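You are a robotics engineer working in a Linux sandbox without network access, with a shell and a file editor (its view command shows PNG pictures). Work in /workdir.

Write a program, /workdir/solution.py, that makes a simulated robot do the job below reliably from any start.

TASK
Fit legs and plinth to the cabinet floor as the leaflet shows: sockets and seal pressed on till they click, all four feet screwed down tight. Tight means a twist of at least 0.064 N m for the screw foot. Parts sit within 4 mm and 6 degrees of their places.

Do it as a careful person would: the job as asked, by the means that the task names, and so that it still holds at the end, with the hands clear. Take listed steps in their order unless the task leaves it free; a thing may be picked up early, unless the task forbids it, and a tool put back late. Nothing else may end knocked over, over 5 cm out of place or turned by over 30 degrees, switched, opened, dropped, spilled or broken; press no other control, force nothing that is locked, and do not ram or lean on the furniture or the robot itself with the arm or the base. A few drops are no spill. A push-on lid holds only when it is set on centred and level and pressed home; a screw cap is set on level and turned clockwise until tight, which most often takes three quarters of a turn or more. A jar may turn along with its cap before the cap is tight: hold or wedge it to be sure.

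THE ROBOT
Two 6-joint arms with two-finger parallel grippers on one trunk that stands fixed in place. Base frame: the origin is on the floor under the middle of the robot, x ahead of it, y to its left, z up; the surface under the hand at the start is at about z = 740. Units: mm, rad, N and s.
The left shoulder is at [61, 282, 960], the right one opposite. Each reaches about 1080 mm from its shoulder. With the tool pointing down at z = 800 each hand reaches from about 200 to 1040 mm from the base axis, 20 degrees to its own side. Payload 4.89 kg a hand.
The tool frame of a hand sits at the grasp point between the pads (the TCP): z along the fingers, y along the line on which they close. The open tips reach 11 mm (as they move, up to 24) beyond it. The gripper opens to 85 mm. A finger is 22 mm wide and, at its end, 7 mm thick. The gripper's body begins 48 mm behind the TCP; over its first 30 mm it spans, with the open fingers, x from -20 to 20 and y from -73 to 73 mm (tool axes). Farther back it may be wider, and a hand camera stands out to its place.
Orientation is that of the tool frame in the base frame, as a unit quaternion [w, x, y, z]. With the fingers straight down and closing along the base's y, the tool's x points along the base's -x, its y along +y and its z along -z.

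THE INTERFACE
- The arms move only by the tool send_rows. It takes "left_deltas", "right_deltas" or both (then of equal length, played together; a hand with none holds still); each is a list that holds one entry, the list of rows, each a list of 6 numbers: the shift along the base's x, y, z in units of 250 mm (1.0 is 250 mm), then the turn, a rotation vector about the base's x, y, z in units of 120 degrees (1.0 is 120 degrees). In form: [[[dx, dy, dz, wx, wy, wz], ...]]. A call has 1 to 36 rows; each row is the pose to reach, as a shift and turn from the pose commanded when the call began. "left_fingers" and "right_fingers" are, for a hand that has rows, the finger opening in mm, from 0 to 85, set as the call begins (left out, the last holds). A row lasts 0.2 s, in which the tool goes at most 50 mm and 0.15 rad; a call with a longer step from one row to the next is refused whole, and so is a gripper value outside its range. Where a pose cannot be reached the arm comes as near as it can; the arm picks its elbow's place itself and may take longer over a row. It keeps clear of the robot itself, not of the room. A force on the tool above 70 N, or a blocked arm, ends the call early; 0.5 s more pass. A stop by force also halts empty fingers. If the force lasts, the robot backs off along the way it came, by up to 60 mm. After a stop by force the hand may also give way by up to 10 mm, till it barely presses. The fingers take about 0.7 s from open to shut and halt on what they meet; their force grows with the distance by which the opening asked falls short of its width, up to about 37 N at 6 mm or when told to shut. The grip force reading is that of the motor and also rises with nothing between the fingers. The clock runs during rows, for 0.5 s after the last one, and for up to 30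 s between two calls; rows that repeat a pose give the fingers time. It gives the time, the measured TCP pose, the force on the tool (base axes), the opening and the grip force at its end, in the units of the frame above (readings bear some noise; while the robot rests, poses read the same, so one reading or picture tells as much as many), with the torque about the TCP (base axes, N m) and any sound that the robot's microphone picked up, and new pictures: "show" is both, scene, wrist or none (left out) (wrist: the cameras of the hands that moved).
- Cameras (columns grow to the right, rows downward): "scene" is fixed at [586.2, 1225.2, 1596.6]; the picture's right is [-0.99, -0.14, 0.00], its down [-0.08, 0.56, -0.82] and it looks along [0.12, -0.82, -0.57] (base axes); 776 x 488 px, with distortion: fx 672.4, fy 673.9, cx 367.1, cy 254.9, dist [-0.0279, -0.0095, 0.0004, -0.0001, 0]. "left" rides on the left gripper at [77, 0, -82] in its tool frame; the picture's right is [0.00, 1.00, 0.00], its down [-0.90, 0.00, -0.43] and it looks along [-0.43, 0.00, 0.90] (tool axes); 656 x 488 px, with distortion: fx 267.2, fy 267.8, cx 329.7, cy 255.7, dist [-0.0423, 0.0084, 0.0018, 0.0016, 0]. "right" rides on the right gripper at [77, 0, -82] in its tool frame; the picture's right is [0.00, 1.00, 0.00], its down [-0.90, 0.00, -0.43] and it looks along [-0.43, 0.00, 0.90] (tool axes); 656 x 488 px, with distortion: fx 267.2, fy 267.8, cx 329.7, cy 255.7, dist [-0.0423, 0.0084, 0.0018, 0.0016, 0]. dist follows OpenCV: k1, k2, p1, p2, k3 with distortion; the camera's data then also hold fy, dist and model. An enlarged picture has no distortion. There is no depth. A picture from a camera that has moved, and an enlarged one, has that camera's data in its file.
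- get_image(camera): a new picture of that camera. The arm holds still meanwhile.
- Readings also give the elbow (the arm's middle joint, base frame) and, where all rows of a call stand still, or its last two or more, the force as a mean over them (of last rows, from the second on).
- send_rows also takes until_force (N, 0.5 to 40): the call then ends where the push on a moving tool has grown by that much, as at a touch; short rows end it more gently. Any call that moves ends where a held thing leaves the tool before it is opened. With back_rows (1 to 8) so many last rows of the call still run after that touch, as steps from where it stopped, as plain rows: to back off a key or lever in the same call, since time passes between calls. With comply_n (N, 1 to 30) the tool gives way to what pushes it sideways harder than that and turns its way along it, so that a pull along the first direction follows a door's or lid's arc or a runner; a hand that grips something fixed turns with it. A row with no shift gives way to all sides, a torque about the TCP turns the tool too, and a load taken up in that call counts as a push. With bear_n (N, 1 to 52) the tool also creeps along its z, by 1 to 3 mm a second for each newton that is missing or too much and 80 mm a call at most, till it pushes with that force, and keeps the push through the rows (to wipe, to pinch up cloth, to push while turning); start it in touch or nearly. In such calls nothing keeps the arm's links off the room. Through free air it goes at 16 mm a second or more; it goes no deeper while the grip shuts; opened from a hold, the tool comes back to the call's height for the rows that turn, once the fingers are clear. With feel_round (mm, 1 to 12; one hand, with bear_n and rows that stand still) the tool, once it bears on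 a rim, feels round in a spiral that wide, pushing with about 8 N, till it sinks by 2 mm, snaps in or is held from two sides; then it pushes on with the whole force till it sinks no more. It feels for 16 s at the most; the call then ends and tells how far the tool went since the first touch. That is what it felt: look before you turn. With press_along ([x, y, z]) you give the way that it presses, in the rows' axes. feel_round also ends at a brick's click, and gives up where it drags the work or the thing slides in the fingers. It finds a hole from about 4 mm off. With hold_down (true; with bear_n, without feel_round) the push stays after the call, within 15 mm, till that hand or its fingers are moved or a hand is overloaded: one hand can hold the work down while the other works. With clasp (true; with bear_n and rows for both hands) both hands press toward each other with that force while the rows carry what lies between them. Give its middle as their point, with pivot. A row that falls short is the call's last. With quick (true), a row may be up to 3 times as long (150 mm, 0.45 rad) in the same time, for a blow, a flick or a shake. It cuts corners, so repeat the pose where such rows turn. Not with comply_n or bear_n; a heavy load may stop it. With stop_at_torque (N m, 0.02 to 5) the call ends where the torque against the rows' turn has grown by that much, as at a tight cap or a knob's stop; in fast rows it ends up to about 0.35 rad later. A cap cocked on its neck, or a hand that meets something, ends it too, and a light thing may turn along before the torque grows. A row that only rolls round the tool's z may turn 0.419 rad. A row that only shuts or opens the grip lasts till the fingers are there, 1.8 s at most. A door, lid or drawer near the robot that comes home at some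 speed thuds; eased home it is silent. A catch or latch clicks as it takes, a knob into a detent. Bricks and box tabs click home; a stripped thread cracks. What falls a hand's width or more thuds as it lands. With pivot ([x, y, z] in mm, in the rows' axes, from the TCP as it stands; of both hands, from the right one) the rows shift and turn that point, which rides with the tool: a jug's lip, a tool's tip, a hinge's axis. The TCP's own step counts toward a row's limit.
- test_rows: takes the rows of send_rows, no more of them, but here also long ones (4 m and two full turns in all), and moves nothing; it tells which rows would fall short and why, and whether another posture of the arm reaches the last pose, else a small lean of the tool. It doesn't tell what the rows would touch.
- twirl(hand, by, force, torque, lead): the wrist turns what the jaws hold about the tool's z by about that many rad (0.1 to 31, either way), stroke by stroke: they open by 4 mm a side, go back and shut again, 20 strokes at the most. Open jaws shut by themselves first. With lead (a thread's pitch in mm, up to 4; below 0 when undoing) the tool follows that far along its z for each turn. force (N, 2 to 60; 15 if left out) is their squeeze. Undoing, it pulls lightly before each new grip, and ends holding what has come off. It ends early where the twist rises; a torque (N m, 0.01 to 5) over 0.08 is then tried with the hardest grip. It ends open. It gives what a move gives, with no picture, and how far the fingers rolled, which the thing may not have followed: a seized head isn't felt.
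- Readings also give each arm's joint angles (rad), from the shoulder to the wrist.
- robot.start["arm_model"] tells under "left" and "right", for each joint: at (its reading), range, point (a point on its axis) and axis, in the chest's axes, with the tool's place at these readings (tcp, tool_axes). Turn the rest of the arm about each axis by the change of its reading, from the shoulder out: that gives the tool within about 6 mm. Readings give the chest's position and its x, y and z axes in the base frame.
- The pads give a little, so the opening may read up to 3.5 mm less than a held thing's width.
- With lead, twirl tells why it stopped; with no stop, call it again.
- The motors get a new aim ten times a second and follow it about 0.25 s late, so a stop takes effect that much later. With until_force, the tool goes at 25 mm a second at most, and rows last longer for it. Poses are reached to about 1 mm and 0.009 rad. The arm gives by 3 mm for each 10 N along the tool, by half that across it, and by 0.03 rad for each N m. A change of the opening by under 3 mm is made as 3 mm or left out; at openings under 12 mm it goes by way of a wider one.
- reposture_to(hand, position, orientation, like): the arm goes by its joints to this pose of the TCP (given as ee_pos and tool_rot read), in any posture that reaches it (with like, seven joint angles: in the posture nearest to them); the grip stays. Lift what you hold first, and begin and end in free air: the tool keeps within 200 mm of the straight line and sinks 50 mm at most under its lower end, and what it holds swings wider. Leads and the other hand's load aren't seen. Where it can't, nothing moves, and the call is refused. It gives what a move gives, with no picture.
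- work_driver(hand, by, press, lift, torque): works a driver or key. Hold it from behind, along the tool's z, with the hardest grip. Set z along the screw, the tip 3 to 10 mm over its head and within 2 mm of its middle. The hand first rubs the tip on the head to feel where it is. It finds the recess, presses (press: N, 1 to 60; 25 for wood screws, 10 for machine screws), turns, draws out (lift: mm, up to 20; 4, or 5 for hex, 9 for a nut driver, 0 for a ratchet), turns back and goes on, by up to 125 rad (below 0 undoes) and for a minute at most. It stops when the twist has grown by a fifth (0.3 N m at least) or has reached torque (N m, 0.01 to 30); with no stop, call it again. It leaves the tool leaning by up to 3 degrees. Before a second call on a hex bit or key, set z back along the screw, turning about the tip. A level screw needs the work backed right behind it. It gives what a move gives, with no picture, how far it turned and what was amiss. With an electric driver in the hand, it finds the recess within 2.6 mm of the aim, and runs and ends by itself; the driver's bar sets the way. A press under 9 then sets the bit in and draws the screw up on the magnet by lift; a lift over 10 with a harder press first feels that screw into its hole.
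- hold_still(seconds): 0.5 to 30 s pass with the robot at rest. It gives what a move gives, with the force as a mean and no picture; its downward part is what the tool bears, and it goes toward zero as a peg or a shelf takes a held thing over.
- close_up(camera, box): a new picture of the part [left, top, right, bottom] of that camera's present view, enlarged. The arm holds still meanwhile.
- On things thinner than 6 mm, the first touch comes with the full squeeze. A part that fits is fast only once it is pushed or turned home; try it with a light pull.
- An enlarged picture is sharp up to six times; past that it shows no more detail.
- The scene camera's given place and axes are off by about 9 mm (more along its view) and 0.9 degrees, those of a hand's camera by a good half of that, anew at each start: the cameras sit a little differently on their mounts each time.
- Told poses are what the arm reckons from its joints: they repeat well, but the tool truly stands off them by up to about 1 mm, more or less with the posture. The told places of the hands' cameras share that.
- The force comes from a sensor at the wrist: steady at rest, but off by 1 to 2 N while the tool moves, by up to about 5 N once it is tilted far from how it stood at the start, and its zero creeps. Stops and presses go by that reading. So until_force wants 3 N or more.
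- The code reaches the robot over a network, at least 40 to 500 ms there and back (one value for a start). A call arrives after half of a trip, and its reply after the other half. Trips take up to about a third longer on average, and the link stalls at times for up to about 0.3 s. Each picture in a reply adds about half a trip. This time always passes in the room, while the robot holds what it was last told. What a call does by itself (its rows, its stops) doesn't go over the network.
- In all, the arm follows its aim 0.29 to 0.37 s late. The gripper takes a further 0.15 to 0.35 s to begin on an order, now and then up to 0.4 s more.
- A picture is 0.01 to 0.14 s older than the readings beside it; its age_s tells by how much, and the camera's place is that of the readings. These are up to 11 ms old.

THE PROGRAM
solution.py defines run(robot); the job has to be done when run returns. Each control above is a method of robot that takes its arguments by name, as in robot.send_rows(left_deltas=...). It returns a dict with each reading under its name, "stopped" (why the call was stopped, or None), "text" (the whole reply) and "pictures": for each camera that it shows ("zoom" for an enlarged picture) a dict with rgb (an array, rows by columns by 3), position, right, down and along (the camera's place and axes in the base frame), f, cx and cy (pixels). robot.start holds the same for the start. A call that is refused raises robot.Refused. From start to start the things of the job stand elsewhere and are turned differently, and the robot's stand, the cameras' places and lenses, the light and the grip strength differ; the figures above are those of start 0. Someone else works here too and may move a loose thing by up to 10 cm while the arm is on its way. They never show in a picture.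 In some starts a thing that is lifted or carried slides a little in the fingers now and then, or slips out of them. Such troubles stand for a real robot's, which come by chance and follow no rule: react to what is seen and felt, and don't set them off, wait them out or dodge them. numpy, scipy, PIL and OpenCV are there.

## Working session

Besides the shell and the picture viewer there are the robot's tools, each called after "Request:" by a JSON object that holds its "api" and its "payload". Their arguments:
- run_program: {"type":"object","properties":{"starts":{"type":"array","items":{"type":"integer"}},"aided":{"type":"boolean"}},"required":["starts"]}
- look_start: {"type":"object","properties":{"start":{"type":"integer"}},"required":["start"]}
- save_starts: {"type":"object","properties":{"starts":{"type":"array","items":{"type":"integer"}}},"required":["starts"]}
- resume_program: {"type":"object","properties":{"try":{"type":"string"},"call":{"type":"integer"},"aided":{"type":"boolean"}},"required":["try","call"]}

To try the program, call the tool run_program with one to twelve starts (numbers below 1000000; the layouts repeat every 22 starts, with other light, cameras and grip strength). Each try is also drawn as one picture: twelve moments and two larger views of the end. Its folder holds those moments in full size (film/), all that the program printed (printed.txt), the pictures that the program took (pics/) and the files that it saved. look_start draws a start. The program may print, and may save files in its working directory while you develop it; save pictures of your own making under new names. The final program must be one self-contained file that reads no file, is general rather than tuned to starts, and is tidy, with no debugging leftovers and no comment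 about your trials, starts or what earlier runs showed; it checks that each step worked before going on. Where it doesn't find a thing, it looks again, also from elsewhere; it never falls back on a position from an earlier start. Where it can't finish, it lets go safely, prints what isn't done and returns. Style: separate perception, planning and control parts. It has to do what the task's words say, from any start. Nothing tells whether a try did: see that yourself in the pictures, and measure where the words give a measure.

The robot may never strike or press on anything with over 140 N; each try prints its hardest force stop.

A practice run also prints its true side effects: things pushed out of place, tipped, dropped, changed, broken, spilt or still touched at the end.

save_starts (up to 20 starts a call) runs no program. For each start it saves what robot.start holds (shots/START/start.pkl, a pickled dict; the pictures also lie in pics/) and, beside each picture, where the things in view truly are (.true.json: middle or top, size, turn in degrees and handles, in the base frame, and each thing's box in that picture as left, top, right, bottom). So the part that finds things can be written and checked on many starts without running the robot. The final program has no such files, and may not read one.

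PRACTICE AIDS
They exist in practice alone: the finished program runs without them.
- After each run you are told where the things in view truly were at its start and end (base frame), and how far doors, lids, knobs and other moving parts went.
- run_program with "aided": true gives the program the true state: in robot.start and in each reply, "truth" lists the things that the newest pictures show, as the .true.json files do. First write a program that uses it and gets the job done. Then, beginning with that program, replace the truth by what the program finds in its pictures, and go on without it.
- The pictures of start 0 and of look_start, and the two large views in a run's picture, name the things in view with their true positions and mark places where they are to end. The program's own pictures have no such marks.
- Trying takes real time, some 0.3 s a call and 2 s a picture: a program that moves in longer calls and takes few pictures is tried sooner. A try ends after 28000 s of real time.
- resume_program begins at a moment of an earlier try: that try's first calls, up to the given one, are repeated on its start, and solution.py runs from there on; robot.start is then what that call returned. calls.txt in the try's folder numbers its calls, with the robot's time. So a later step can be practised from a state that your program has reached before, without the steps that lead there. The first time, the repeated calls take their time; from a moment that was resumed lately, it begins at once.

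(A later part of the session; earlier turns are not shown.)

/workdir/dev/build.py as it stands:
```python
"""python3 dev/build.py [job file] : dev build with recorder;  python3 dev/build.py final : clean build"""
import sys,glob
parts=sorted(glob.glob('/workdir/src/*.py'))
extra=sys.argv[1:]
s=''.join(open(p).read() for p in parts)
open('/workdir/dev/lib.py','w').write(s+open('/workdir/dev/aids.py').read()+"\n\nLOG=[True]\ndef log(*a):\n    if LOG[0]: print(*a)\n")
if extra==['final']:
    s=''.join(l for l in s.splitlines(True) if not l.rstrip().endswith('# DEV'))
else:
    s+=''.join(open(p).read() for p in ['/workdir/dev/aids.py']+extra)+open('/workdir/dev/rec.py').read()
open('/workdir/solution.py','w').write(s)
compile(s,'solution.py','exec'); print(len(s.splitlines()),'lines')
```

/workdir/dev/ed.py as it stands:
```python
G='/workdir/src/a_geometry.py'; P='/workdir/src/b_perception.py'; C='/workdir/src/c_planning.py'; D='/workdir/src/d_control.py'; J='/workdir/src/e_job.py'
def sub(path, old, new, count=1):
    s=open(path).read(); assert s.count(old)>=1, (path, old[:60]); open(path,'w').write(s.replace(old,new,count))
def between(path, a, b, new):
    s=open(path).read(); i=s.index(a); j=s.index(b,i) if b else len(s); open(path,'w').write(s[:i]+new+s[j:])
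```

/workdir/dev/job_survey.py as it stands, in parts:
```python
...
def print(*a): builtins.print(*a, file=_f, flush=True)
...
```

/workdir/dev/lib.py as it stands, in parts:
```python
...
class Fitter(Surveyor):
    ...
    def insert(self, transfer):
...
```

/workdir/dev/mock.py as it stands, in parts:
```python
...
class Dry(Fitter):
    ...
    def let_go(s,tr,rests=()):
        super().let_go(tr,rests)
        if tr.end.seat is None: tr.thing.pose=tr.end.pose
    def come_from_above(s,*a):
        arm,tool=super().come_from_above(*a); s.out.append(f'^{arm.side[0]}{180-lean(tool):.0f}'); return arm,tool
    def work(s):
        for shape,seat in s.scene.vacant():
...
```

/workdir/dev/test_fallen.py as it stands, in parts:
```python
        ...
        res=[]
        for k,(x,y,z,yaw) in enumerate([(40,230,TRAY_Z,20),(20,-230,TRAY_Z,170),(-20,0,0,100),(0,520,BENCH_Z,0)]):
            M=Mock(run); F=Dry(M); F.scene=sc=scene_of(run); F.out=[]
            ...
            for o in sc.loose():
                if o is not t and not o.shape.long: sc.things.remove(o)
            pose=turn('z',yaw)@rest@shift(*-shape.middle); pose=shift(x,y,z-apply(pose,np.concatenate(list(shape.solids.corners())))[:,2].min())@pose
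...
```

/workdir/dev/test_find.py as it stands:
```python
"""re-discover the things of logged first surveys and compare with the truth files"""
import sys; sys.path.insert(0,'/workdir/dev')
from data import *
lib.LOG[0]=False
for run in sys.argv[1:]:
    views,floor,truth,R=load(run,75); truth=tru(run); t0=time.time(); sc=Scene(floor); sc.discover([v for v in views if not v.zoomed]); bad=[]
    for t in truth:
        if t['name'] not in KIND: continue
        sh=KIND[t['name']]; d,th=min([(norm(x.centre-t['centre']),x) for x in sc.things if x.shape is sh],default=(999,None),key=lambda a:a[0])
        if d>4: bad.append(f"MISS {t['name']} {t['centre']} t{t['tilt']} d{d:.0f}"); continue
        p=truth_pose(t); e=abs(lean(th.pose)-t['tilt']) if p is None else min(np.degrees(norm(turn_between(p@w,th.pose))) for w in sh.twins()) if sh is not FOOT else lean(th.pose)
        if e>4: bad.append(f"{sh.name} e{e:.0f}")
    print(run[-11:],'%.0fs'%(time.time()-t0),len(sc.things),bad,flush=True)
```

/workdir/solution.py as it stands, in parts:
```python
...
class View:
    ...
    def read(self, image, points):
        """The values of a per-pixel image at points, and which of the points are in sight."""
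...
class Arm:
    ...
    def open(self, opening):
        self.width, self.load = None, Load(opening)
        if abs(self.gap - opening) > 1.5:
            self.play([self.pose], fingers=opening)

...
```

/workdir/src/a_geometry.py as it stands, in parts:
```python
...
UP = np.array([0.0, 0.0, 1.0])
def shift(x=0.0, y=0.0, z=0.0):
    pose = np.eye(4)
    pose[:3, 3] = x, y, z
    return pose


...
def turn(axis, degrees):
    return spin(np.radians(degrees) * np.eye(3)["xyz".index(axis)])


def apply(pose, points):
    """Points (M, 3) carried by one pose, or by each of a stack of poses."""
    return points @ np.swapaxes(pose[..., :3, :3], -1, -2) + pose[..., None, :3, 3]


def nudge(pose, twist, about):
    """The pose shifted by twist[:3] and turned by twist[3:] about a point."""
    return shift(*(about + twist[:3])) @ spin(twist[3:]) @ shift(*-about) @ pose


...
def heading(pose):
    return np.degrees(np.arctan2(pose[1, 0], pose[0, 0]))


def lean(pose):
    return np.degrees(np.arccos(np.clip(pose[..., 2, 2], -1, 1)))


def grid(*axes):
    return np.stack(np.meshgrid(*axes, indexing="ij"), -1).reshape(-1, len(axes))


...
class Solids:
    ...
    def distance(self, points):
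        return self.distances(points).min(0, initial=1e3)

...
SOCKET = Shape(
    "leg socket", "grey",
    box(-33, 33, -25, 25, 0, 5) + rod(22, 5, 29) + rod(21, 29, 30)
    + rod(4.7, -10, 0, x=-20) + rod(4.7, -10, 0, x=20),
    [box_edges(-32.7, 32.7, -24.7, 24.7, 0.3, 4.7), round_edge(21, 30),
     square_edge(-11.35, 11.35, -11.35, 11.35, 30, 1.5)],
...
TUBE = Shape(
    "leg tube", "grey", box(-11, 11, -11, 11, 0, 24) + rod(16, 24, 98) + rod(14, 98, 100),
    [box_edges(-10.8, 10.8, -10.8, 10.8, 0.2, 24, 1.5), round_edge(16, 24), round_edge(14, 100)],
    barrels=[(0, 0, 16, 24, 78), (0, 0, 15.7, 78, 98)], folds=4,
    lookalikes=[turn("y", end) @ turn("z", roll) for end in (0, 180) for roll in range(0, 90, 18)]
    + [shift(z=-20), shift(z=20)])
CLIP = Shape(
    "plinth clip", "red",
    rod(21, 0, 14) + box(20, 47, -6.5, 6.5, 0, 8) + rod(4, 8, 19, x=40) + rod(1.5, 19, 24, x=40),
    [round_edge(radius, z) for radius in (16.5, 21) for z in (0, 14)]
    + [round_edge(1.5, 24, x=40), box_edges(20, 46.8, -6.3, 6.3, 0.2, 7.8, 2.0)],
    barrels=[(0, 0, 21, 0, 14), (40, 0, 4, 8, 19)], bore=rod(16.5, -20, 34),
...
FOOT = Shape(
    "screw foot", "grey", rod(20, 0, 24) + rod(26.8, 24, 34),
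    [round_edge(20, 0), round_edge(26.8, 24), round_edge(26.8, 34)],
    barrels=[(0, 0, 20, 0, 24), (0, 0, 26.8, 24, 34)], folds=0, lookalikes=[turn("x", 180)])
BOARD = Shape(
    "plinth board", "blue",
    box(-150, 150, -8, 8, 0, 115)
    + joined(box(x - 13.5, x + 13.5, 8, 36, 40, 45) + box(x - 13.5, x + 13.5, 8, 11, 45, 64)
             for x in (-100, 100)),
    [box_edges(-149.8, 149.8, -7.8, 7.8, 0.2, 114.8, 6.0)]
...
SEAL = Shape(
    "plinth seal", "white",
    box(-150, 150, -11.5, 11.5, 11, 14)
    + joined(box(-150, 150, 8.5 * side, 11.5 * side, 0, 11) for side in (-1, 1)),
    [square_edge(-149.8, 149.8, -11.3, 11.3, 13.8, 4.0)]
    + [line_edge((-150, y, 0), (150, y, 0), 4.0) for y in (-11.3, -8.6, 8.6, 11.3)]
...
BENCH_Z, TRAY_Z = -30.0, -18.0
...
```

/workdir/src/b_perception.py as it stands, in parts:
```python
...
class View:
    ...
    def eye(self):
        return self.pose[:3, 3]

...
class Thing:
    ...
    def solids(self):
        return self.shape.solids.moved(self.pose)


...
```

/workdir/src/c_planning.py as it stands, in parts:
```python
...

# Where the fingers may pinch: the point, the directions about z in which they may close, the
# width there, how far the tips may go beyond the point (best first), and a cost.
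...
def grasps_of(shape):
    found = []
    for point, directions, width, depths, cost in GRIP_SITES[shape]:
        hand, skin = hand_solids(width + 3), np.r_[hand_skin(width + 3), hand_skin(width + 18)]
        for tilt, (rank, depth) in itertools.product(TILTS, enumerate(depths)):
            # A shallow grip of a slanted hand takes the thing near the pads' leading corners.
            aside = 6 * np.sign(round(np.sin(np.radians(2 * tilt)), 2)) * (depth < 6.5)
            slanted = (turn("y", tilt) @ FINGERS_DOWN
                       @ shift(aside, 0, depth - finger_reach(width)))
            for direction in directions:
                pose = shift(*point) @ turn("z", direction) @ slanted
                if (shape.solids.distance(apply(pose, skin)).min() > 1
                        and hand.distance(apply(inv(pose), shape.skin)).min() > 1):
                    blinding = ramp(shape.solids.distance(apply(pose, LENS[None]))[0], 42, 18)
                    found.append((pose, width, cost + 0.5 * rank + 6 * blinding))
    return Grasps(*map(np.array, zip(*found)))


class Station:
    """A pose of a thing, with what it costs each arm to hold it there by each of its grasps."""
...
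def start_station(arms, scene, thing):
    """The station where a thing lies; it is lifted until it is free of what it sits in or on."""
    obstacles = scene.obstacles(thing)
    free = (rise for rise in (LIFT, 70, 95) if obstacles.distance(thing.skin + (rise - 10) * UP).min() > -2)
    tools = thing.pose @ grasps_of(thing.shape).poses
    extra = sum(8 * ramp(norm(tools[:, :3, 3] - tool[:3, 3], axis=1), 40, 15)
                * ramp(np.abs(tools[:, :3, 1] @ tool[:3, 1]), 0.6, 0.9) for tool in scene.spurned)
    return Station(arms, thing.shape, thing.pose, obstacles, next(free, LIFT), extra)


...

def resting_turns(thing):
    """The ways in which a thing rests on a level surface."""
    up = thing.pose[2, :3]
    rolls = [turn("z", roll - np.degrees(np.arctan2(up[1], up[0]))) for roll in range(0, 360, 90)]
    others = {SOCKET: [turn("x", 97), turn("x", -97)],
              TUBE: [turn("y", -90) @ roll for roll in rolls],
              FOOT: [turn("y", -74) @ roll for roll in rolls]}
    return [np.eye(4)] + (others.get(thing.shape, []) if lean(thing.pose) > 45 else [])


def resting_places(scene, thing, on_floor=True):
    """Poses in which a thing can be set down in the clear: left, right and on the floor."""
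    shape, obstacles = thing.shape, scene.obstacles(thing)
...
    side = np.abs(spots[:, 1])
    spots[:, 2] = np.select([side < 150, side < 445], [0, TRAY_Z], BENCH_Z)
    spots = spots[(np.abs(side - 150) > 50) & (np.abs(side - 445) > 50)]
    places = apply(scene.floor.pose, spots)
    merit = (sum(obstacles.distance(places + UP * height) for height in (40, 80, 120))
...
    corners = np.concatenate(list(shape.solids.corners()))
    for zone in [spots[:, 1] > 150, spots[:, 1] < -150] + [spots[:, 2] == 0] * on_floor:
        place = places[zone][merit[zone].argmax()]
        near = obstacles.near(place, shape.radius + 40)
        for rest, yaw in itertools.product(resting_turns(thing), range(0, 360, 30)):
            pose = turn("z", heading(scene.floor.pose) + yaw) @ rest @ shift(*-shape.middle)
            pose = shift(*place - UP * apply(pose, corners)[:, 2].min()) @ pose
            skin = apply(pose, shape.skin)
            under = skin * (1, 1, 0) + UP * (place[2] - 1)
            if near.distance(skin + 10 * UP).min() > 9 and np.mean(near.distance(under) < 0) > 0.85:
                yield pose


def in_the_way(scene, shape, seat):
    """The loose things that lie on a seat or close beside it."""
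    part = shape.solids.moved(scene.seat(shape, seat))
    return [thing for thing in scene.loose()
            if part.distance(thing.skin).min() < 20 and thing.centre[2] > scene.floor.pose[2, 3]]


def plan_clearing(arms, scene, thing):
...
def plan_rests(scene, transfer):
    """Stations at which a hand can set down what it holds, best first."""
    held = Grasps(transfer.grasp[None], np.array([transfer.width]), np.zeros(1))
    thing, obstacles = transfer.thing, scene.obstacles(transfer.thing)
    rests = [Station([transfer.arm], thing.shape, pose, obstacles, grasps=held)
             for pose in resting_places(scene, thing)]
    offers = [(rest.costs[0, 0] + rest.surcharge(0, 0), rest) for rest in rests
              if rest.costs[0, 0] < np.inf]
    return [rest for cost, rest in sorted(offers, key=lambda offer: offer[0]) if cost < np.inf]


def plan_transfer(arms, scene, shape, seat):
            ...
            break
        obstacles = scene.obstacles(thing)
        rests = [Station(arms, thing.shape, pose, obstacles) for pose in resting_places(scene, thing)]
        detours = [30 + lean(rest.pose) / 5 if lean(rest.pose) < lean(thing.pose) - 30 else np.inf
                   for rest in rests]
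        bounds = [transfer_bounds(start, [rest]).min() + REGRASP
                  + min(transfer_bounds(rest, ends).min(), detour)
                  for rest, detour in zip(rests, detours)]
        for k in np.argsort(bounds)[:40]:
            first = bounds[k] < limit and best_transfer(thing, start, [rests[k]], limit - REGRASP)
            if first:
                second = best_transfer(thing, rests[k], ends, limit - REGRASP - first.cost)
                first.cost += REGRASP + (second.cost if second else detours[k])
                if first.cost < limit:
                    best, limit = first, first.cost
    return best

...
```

```bash
cd /workdir/dev; cat > /tmp/e5.py <<'E'
import sys; sys.path.insert(0,'/workdir/dev')
from ed import *
between(C,"# Where the fingers may pinch","TILTS = ",'''# Where the fingers may pinch: a frame, the directions about its z in which they may close, the
# width there, how far the tips may go beyond its origin (best first), and a cost. The costly
# sites serve to right a part that has fallen over.
ALL_ROUND, ALONG_X, ALONG_Y = range(0, 360, 15), (90, 270), (0, 180)
GRIP_SITES = {
    SOCKET: [(shift(z=18), ALL_ROUND, 44, (11, 6), 0), (shift(z=22), ALL_ROUND, 44, (6,), 0.5),
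             (shift(z=2.5), ALONG_Y, 50, (12, 6), 2), (shift(z=2.5), ALONG_X, 66, (12, 6), 2)],
    TUBE: [(shift(z=64), ALL_ROUND, 32, (18, 12, 7), 0), (shift(z=84), ALL_ROUND, 32, (12,), 1.5),
           (shift(z=36), ALL_ROUND, 32, (10,), 1.5), (shift(z=25), ALL_ROUND, 32, (7,), 3.5),
           (shift(z=7), ALONG_X + ALONG_Y, 22, (7,), 3.5)],
    CLIP: [(shift(z=7), ALL_ROUND, 42, (5.3, 2.4), 0), (shift(37, 0, 4), ALONG_Y, 13, (6, 2.4), 9)],
    FOOT: [(shift(z=29), ALL_ROUND, 54, (14, 7), 0), (shift(z=12), ALL_ROUND, 40, (9,), 1),
           (shift(z=8), ALL_ROUND, 40, (7,), 4)],
    BOARD: [(shift(x, 0, 95), ALONG_Y, 16, (18,), (x / 30) ** 2) for x in range(-80, 81, 20)]
    + [(shift(x, 26, 42.5), ALONG_X, 27, (10, 7), 25) for x in (-100, 100)],
    SEAL: [(shift(x, 0, 7), ALONG_Y, 23, (9, 5.3, 2.4), (x / 50) ** 2) for x in range(-140, 141, 20)]
    + [(shift(x, y, 7) @ turn("x", 90), ALONG_Y, 14, (6,), 15)
       for x in (-60, 0, 60) for y in (-7, 7)],
}
''')
sub(C,"for point, directions, width, depths, cost in GRIP_SITES[shape]:","for site, directions, width, depths, cost in GRIP_SITES[shape]:")
sub(C,'pose = shift(*point) @ turn("z", direction) @ slanted','pose = site @ turn("z", direction) @ slanted')
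between(C,"def resting_turns(thing):","def resting_places(",'''def resting_turns(thing):
    """The ways in which a thing can be set down, each with the height from which it settles.

    One that has fallen over may also be laid on its side, or be let go leaning toward upright.
    """
    if lean(thing.pose) < 45:
        return [(np.eye(4), 0)]
    up = thing.pose[2, :3]
    rolls = [turn("z", roll - np.degrees(np.arctan2(up[1], up[0]))) for roll in range(0, 360, 90)]
    sides = {SOCKET: [turn("x", 97), turn("x", -97)],
             TUBE: [turn("y", -90) @ roll for roll in rolls],
             FOOT: [turn("y", -74) @ roll for roll in rolls]}
    leaning = {SOCKET: [turn("y", 45), turn("y", -45)],
               CLIP: [turn(axis, angle) for axis in "xy" for angle in (-55, 55)],
               SEAL: [turn("x", 40), turn("x", -40)]}
    return ([(rest, 0) for rest in [np.eye(4)] + sides.get(thing.shape, [])]
            + [(rest, 10) for rest in leaning.get(thing.shape, [])])


''')
between(C,"def resting_places(","def in_the_way(",'''def resting_places(scene, thing, on_floor=True):
    """Poses, with their costs, in which a thing is set down: left, right and on the floor."""
    shape, obstacles = thing.shape, scene.obstacles(thing)
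    spots = grid(np.arange(-90, 121, 10.0), np.arange(-540, 541, 10.0), [0.0])
    side = np.abs(spots[:, 1])
    spots[:, 2] = np.select([side < 150, side < 445], [0, TRAY_Z], BENCH_Z)
    spots = spots[(np.abs(side - 150) > 50) & (np.abs(side - 445) > 50)]
    places = apply(scene.floor.pose, spots)
    merit = (sum(obstacles.distance(places + UP * height) for height in (40, 80, 120))
             - 0.05 * np.abs(spots[:, 0] + 50) - 0.02 * np.abs(spots[:, 1]))
    corners = np.concatenate(list(shape.solids.corners()))
    for zone in [spots[:, 1] > 150, spots[:, 1] < -150] + [spots[:, 2] == 0] * on_floor:
        place = places[zone][merit[zone].argmax()]
        near = obstacles.near(place, shape.radius + 40)
        for (rest, height), yaw in itertools.product(resting_turns(thing), range(0, 360, 30)):
            pose = turn("z", heading(scene.floor.pose) + yaw) @ rest @ shift(*-shape.middle)
            pose = shift(*place - UP * apply(pose, corners)[:, 2].min()) @ pose
            skin = apply(pose, shape.skin)
            under = skin * (1, 1, 0) + UP * (place[2] - 1)
            if near.distance(skin + 10 * UP).min() > 9 and np.mean(near.distance(under) < 0) > 0.85:
                yield shift(z=height) @ pose, 2 * height


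def rest_stations(arms, scene, thing, on_floor=True, grasps=None):
    obstacles = scene.obstacles(thing)
    return [Station(arms, thing.shape, pose, obstacles, extra=cost, grasps=grasps)
            for pose, cost in resting_places(scene, thing, on_floor)]


''')
sub(C,'''    obstacles = scene.obstacles(thing)
    rests = [Station(arms, thing.shape, pose, obstacles)
             for pose in resting_places(scene, thing, on_floor=False)]
''','''    rests = rest_stations(arms, scene, thing, on_floor=False)
''')
sub(C,'''    thing, obstacles = transfer.thing, scene.obstacles(transfer.thing)
    rests = [Station([transfer.arm], thing.shape, pose, obstacles, grasps=held)
             for pose in resting_places(scene, thing)]
''','''    rests = rest_stations([transfer.arm], scene, transfer.thing, grasps=held)
''')
sub(C,'''        obstacles = scene.obstacles(thing)
        rests = [Station(arms, thing.shape, pose, obstacles) for pose in resting_places(scene, thing)]
''','''        rests = rest_stations(arms, scene, thing)
''')
sub(C,"for k in np.argsort(bounds)[:40]:","for k in np.argsort(bounds)[:40 if best else None]:")
sub('/workdir/dev/mock.py',"        if tr.end.seat is None: tr.thing.pose=tr.end.pose","""        if tr.end.seat is None:
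            t=tr.thing; t.pose=tr.end.pose
            if 30<lean(t.pose)<60:
                low=t.skin[:,2].min()-10; t.pose=nudge(t.pose,np.r_[0,0,0,Rotation.align_vectors(UP,t.pose[:3,2])[0].as_rotvec()],t.centre); t.pose=shift(z=low-t.skin[:,2].min())@t.pose""")
sub('/workdir/dev/test_fallen.py',"if o is not t and not o.shape.long: sc.things.remove(o)","if o is not t and (shape is BOARD or not o.shape.long): sc.things.remove(o)")
sub('/workdir/dev/test_fallen.py',"enumerate([(40,230,TRAY_Z,20),(20,-230,TRAY_Z,170),(-20,0,0,100),(0,520,BENCH_Z,0)])","enumerate([(40,230,TRAY_Z,20),(20,-230,TRAY_Z,170),(-20,0,0,100),(0,520,BENCH_Z,0)] if shape is not BOARD else [(0,225,TRAY_Z,0),(0,-240,TRAY_Z,170),(0,-240,TRAY_Z,10),(0,520,BENCH_Z,0)])")
E
python3 /tmp/e5.py; cd /workdir; python3 dev/build.py
export OMP_NUM_THREADS=1; (python3 dev/test_fallen.py runs/013_start22 socket board > /tmp/m1.txt 2>&1 & python3 dev/test_fallen.py runs/013_start22 clip foot seal > /tmp/m2.txt 2>&1; wait); cat /tmp/m1.txt /tmp/m2.txt | sed 's/<<[a-z 0]*: NOWAY[a-z ]*>>/NOWAY/g' | cut -c1-330
```

```text
2496 lines
leg socket lean 50 up [0.8 0.  0.6] h 33 ['cr0:1 2s', 'cr30:3 0s', 'cr0:1 0s', 'cl20:2 0s']
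leg socket lean 97 up [ 0.   1.  -0.1] h 24 ['cl75:8>0 cr0:0 1s', 'cr50:8 0s', 'cl75:10>0 cr0:0 2s', 'cl40:7 0s']
leg socket lean 123 up [-0.8 -0.2 -0.5] h 27 ['cl90:47>45 cr0:0 2s', 'cr75:8>0 cr0:0 1s', 'cl75:8>0 cr0:0 1s', 'cl105:49>45 cr0:0 1s']
leg socket lean 123 up [-0.8  0.2 -0.5] h 27 ['cl120:50>45 cr0:0 2s', 'cr75:8>0 cr0:0 1s', 'cl60:8>0 cr0:0 1s', 'cl90:48>45 cr0:0 2s']
leg socket lean 126 up [-0.4  0.7 -0.6] h 27 ['cl120:16>97 cr30:5 2s', 'cl90:11>97 cr30:5 3s', 'cl90:11>97 cr30:5 3s', 'cl120:13>97 cr30:5 3s']
leg socket lean 126 up [ 0.4  0.7 -0.6] h 27 ['cr90:11>97 cl30:5 3s', 'cr120:13>97 cl30:5 2s', 'cr90:11>97 cl30:5 2s', 'cl90:11>97 cr30:5 2s']
leg socket lean 26 up [0.  0.4 0.9] h 22 ['cl20:2 0s', 'cr0:0 0s', 'cr20:2 0s', 'cl20:2 0s']
leg socket lean 0 up [0. 0. 1.] h 22 ['cl20:2 0s', 'cr0:0 0s', 'cr0:0 0s', 'cl20:2 0s']
leg socket lean 180 up [-0.  0. -1.] h 18 ['cl135:13>97 cl30:5 2s', 'cr135:13>97 cl30:5 2s', 'cr135:13>97 cr30:5 2s', 'cl135:13>97 cr30:5 2s']
plinth board lean 90 up [0. 1. 0.] h 8 ['clash', 'clash', 'clash', 'ol50x-100:33>0 ol30x23:2 2s']
plinth board lean 90 up [-1.  0.  0.] h 148 ['NOWAY 0s', 'or40x-4:9>0 or20x-22:2 3s', 'NOWAY 0s', 'NOWAY 0s']
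plinth board lean 0 up [0. 0. 1.] h 55 ['or20x-22:2 1s', 'or20x-22:1 1s', 'or20x-22:2 0s', 'ol30x3:4 1s']
plinth board lean 55 up [-0.  -0.8  0.6] h 38 ['ol20x42:5 1s', 'or30x-3:2 1s', 'or30x-83:15>0 or20x-22:2 1s', 'ol0x-0:7>0 or20x-22:1 1s']
plinth board lean 90 up [1. 0. 0.] h 152 ['or40x4:8>0 or20x-22:1 3s', 'NOWAY 0s', 'ol40x4:4 1s', 'ol40x4:2 0s']
plinth board lean 180 up [-0.  0. -1.] h 60 ['NOWAY 0s', 'NOWAY 0s', 'NOWAY 0s', 'NOWAY 0s']
plinth board lean 112 up [-0.  -0.9 -0.4] h 29 ['clash', 'NOWAY 0s', 'clash', 'NOWAY 0s']
plinth clip lean 105 up [-1.   0.  -0.3] h 35 ['cl90:49>55 cr0:3 15s', 'cr40:6 1s', 'cr75:49>55 cr0:3 21s', 'cl90:49>55 cr0:3 15s']
plinth clip lean 113 up [-0.3 -0.9 -0.4] h 18 ['cl105:50>55 cr0:3 14s', 'cr105:50>55 cr0:3 15s', 'cr50:8 1s', 'cl50:13>0 cr0:3 5s']
plinth clip lean 113 up [-0.3  0.9 -0.4] h 18 ['cl90:50>55 cr0:3 12s', 'cr90:51>55 cr0:3 9s', 'cr105:51>55 cr0:3 6s', 'cl90:50>55 cr0:3 16s']
plinth clip lean 90 up [-0.3 -0.9  0. ] h 17 ['cl50:12>0 cr0:3 7s', 'cr50:7 0s', 'cr40:10 1s', 'cl50:12>0 cr0:3 6s']
plinth clip lean 90 up [-0.3  0.9  0. ] h 17 ['cl75:50>55 cr0:3 14s', 'cr75:50>55 cr0:3 11s', 'cl105:53>55 cr10:4 9s', 'cl40:6 0s']
plinth clip lean 90 up [ 1.  -0.2  0. ] h 32 ['cl50:11>0 cr10:4 10s', 'cr75:49>55 cr0:3 14s', 'cr60:13>0 cr0:4 10s', 'cl50:11>0 cr10:4 11s']
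plinth clip lean 170 up [ 0.2  0.  -1. ] h 13 ['NOWAY 1s', 'NOWAY 1s', 'NOWAY 1s', 'cl120:69>55 cr10:4 3s']
plinth clip lean 0 up [0. 0. 1.] h 7 ['cl20:4 1s', 'cr0:4 2s', 'cr0:3 2s', 'cl20:4 1s']
plinth clip lean 90 up [ 1.   0.2 -0. ] h 32 ['cr50:11>0 cr0:3 9s', 'cr75:49>55 cr0:3 11s', 'cr90:49>55 cr0:3 13s', 'cl50:11>0 cr10:4 7s']
screw foot lean 74 up [-0.9  0.2  0.3] h 24 ['fl60:7 1s', 'fr30:6 1s', 'fr50:5 1s', 'fl50:5 0s']
screw foot lean 180 up [-0.  0. -1.] h 15 ['fl120:14>74 fr30:2 9s', 'fr135:14>74 fr30:2 9s', 'fr120:15>74 fr30:2 10s', 'fl120:13>74 fr30:2 8s']
screw foot lean 0 up [0. 0. 1.] h 19 ['fl20:1 0s', 'fr0:0 0s', 'fr0:0 0s', 'fl20:1 0s']
plinth seal lean 0 up [0. 0. 1.] h 9 ['sr20x-22:4 3s', 'sr30x6:4 1s', 'sr30x14:4 2s', 'sl30x-26:5 1s']
plinth seal lean 90 up [0. 1. 0.] h 11 ['sl90x-60:65>40 sr30x-6:4 6s', 'sr90x-60:65>40 sr30x6:4 6s', 'sr90x0:65>40 sr30x6:4 5s', 'sl90x-60:65>40 sr30x-6:4 5s']
plinth seal lean 90 up [1. 0. 0.] h 144 ['sr30x7:3 1s', 'sr90x155:61>40 sr30x6:4 4s', 'sr30x7:3 1s', 'sl40x10:3 1s']
plinth seal lean 180 up [-0.  0. -1.] h 5 ['NOWAY 1s', 'NOWAY 0s', 'NOWAY 1s', 'NOWAY 0s']
```

```bash
cd /workdir/dev; cat > /tmp/e6.py <<'E'
import sys; sys.path.insert(0,'/workdir/dev')
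from ed import *
between(C,"    sides = {SOCKET","def resting_places(",'''    others = {
        SOCKET: [(turn("x", 97 * way), 0) for way in (-1, 1)]
        + [(turn("y", 45 * way), 10) for way in (-1, 1)],
        TUBE: [(turn("y", -90) @ roll, 0) for roll in rolls],
        CLIP: [(turn(axis, angle * way), 10)
               for axis, angle in (("x", 55), ("y", 50), ("y", 66)) for way in (-1, 1)],
        FOOT: [(turn("y", -74) @ roll, 0) for roll in rolls],
        SEAL: [(turn("x", angle * way), height)
               for angle, height in ((40, 10), (80, 50)) for way in (-1, 1)]}
    return [(np.eye(4), 0)] + others.get(thing.shape, [])


''')
sub('/workdir/dev/mock.py',"if 30<lean(t.pose)<60:","if 30<lean(t.pose)<70:")
E
python3 /tmp/e6.py; cd /workdir; python3 dev/build.py
export OMP_NUM_THREADS=1; (python3 dev/test_fallen.py runs/013_start22 seal > /tmp/m1.txt 2>&1 & python3 dev/test_fallen.py runs/013_start22 clip  > /tmp/m2.txt 2>&1; wait); cat /tmp/m1.txt /tmp/m2.txt | sed 's/<<[a-z 0]*: NOWAY[a-z ]*>>/NOWAY/g' | cut -c1-330;  R=(runs/013_start*); (python3 dev/mock.py ${R[@]:0:6} > /tmp/m1.txt 2>&1 & python3 dev/mock.py ${R[@]:6} > /tmp/m2.txt 2>&1; wait); cat /tmp/m1.txt /tmp/m2.txt | cut -c1-420
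```

```text
2498 lines
plinth seal lean 0 up [0. 0. 1.] h 9 ['sr20x-22:4 3s', 'sr30x6:4 1s', 'sr30x14:4 2s', 'sl30x-26:5 1s']
plinth seal lean 90 up [0. 1. 0.] h 11 ['sl90x-60:65>40 sr30x-6:4 5s', 'sr90x-60:65>40 sr30x6:4 6s', 'sr90x0:65>40 sr30x6:4 5s', 'sl90x-60:65>40 sr30x-6:4 5s']
plinth seal lean 90 up [1. 0. 0.] h 144 ['sr30x7:3 1s', 'sr90x155:61>40 sr30x6:4 4s', 'sr30x7:3 1s', 'sl40x10:3 1s']
plinth seal lean 180 up [-0.  0. -1.] h 5 ['NOWAY 1s', 'sl120x-116:162>80 sr40x-129:19>0 sr30x-6:4 8s', 'sl120x-156:166>80 <<plinth seal 0: there is no free way for  2s', 'sl120x116:161>80 sr40x129:19>0 sr30x6:4 7s']
plinth clip lean 105 up [-1.   0.  -0.3] h 35 ['cl90:49>50 cr0:3 21s', 'cr40:6 1s', 'cr75:49>50 cr0:3 30s', 'cl90:49>50 cr0:3 21s']
plinth clip lean 113 up [-0.3 -0.9 -0.4] h 18 ['cl90:50>55 cr0:3 26s', 'cr105:50>50 cr0:3 18s', 'cr50:8 1s', 'cl50:13>0 cr0:3 5s']
plinth clip lean 113 up [-0.3  0.9 -0.4] h 18 ['cl90:50>55 cr0:3 15s', 'cr120:51>66 cr10:4 11s', 'cr105:51>66 cr10:4 8s', 'cl90:50>55 cr0:3 22s']
plinth clip lean 90 up [-0.3 -0.9  0. ] h 17 ['cl50:12>0 cr0:3 7s', 'cr50:7 0s', 'cr40:10 1s', 'cl50:12>0 cr0:3 7s']
plinth clip lean 90 up [-0.3  0.9  0. ] h 17 ['cl75:50>55 cr0:3 19s', 'cr75:50>50 cr0:3 14s', 'cl105:53>66 cr10:4 10s', 'cl40:6 0s']
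plinth clip lean 90 up [ 1.  -0.2  0. ] h 32 ['cl50:11>0 cr10:4 10s', 'cr75:49>50 cr0:4 19s', 'cr60:13>0 cr0:4 10s', 'cl50:11>0 cr10:4 12s']
plinth clip lean 170 up [ 0.2  0.  -1. ] h 13 ['cl135:55>66 cr0:3 5s', 'cl135:53>66 cr0:3 6s', 'cr135:72>66 cr0:4 5s', 'cl120:61>50 cr10:4 4s']
plinth clip lean 0 up [0. 0. 1.] h 7 ['cl20:4 1s', 'cr0:4 2s', 'cr0:3 2s', 'cl20:4 1s']
plinth clip lean 90 up [ 1.   0.2 -0. ] h 32 ['cr50:11>0 cr0:3 9s', 'cr75:49>50 cr0:4 16s', 'cr90:49>50 cr0:3 16s', 'cl50:11>0 cr10:4 8s']
start22 [795. -31.] cpu 20s sim 1009s [] cr0:0 cl0:0 cr0:0 cl0:0 tl20:1 tl10:0 tl60:6 tl75:8 cr10:4 cr10:8 fr0:0 ^r0 fr10:0 ^l0 fr0:0 ^r0 fr0:0 ^l0 g3 x3 or20x-22:2 g3 x3 sr30x4:3 v79 g3 [] ^r9
start23 [795.  69.] cpu 26s sim 1077s [] cl0:0 cl0:0 cl0:0 cl0:0 tr10:0 tl0:0 tl0:0 tl75:9 cl10:4 cr30:11>0 cl0:3 fr0:0 ^r0 fl0:0 ^l0 fr0:0 ^r0 fr10:0 ^l0 g3 x3 or20x-42:8 g3 x3 sl30x44:5 v82 g3 [] ^l6
start24 [795. 169.] cpu 24s sim 1168s [] cl0:0 cl0:0 cl0:0 cl0:0 tl0:0 tl0:0 tl75:9 v64 tl105:14>90 tl60:6 cl0:3 cr60:14>0 cr40:5 fl0:0 ^l0 fl0:0 ^l0 fr0:0 ^l0 fl20:1 ^l0 x3 or0x-0:5>0 g3 x3 ol0x-0:0 g3 x3 sl10x17:2 v57 g3 [] ^l0
start25 [795.  70.] cpu 36s sim 1194s [] cl0:0 cl0:0 cl0:0 cl20:2 tl10:0 tl0:0 tl10:0 tl105:12>90 tl30:4 cl10:4 cr30:10>0 cl0:3 fr0:0 ^r0 fl0:0 ^l0 fr0:0 ^r0 fr105:9>74 fr30:3 ^l0 g3 x3 or20x-42:8 g3 x3 sl30x24:5 v79 g3 [] ^l6
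start26 [795. -29.] cpu 22s sim 1063s [] cr0:0 cl0:0 cl0:0 cl0:0 tl20:1 tl0:0 tl0:0 tl105:14>90 tl60:6 cr0:4 cl0:4 fr0:0 ^r0 fr10:0 ^l0 fr0:0 ^r0 fr0:0 ^l0 g3 x3 or20x-22:2 g3 x3 sr30x4:3 v79 g3 [] ^r9
start27 [795. -29.] cpu 35s sim 1127s [] cr0:0 cl0:0 cl0:0 cl10:1 tl20:3 tl40:4 tl105:13>90 tl50:5 tl105:15>90 tl50:5 cr0:4 cl0:4 fr0:0 ^r0 fl10:0 ^l0 fr0:0 ^r0 fr0:0 ^l0 g3 x3 or20x-22:2 g3 x3 sr30x4:3 v79 g3 [] ^r9
start28 [845. 170.] cpu 37s sim 1201s [] cl0:0 cl0:0 cl0:0 cl10:1 tl10:0 tl0:0 tl0:0 tl0:0 cl10:4 cr20:11>0 cl0:4 fl10:0 ^l1 fl0:0 ^l0 fl0:0 ^l0 fl10:0 ^l0 x3 or0x-0:9>0 g3 x3 ol40x4:3 x3 sr0x0:14>0 g3 x3 sl40x9:6 v70 g3 [] ^l9
start29 [795.  70.] cpu 19s sim 1150s [] cl0:0 cl0:0 cl0:0 cl0:0 tl10:0 tl0:0 tl60:6 tl120:13>90 tl50:5 cl10:4 cr60:14>0 cr30:4 fr0:0 ^r0 fl0:0 ^l0 fr0:0 ^r0 fr10:0 ^l0 g3 x3 or20x-42:8 g3 x3 sl30x24:5 v79 g3 [] ^l6
start30 [794.  70.] cpu 44s sim 1215s [] cl0:0 cl0:0 cl0:0 cl0:0 tl10:0 tl30:4 tl105:13>90 tl60:6 tl120:14>90 tl60:6 cl10:4 cr60:14>0 cr30:4 fr0:0 ^r0 fl0:0 ^l0 fr0:0 ^r0 fr0:0 ^l0 g3 x3 or20x-22:7 g3 x3 sl30x24:5 v79 g3 [] ^l6
start31 [846. -30.] cpu 13s sim 1022s [] cr20:2 cl0:0 cl0:0 cl0:0 tl30:1 tl20:1 tl20:3 tl75:8 cr20:4 cl10:4 fr10:0 ^r0 fr20:1 ^l1 fr0:0 ^r0 fr0:0 ^l0 g3 x3 or40x-24:7 g3 x3 sr50x73:13 v84 g3 [] ^r20
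start35 [795. -30.] cpu 12s sim 1012s [] cr10:1 cl0:0 cl0:0 cl10:1 tr0:0 tl0:0 tl0:0 tl60:6 cr0:3 cl20:5 fr0:0 ^r0 fr10:0 ^l0 fr0:0 ^r0 fr0:0 ^l0 g3 x3 or20x-22:2 g3 x3 sr30x4:3 v79 g3 [] ^r9
start36 [795.  69.] cpu 41s sim 1116s [] cr0:0 cl0:0 cl0:0 cl30:4 tl10:0 tl0:0 tl0:0 tl50:5 cl10:4 cr0:10>0 cl0:3 fr0:0 ^r0 fl0:0 ^l0 fl0:0 ^r0 fr90:8>74 fl10:2 ^l0 g3 x3 or20x-42:8 g3 x3 sl30x44:5 v84 g3 [] ^l6
```

```bash
cd /workdir; sed -i 's/for angle, height in ((40, 10), (80, 50))/for angle, height in ((40, 10), (95, 45))/' src/c_planning.py; python3 dev/build.py; python3 dev/test_fallen.py runs/013_start22 seal | sed 's/<<[a-z 0]*: NOWAY[a-z ]*>>/NOWAY/g' | tail -1| cut -c1-330; python3 dev/test_find.py runs/013_start2[2-6] runs/013_start30 2>&1 | tail -8 | cut -c1-200
```

```text
2498 lines
plinth seal lean 180 up [-0.  0. -1.] h 5 ['sr165x80:152>95 sl75x154:21>0 sr30x6:4 12s', 'sl135x-91:152>95 sr90x-60:65>40 sr30x-6:4 15s', 'sl135x-151:158>95 sl90x-155:22>0 sr30x-6:4 11s', 'sl135x91:152>95 sr90x60:65>40 sr30x6:4 14s']
013_start22 24s 16 []
013_start23 27s 16 ['leg tube e8']
013_start24 29s 16 []
013_start25 29s 16 []
013_start26 36s 16 []
013_start30 25s 16 []
```

```bash
cd /workdir && ls && wc -l src/*.py solution.py && python3 -c "import ast;ast.parse(open('solution.py').read());print('ok')" && ls runs | tail -5
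```

```text
dev
pics
runs
shots
solution.py
src
src_v1
src_v2
src_v3
src_v4
start0
   508 src/a_geometry.py
   724 src/b_perception.py
   440 src/c_planning.py
   165 src/d_control.py
   579 src/e_job.py
  2498 solution.py
  4914 total
ok
018_start63
018_start64
018_start65
018_start66
018_start68
```

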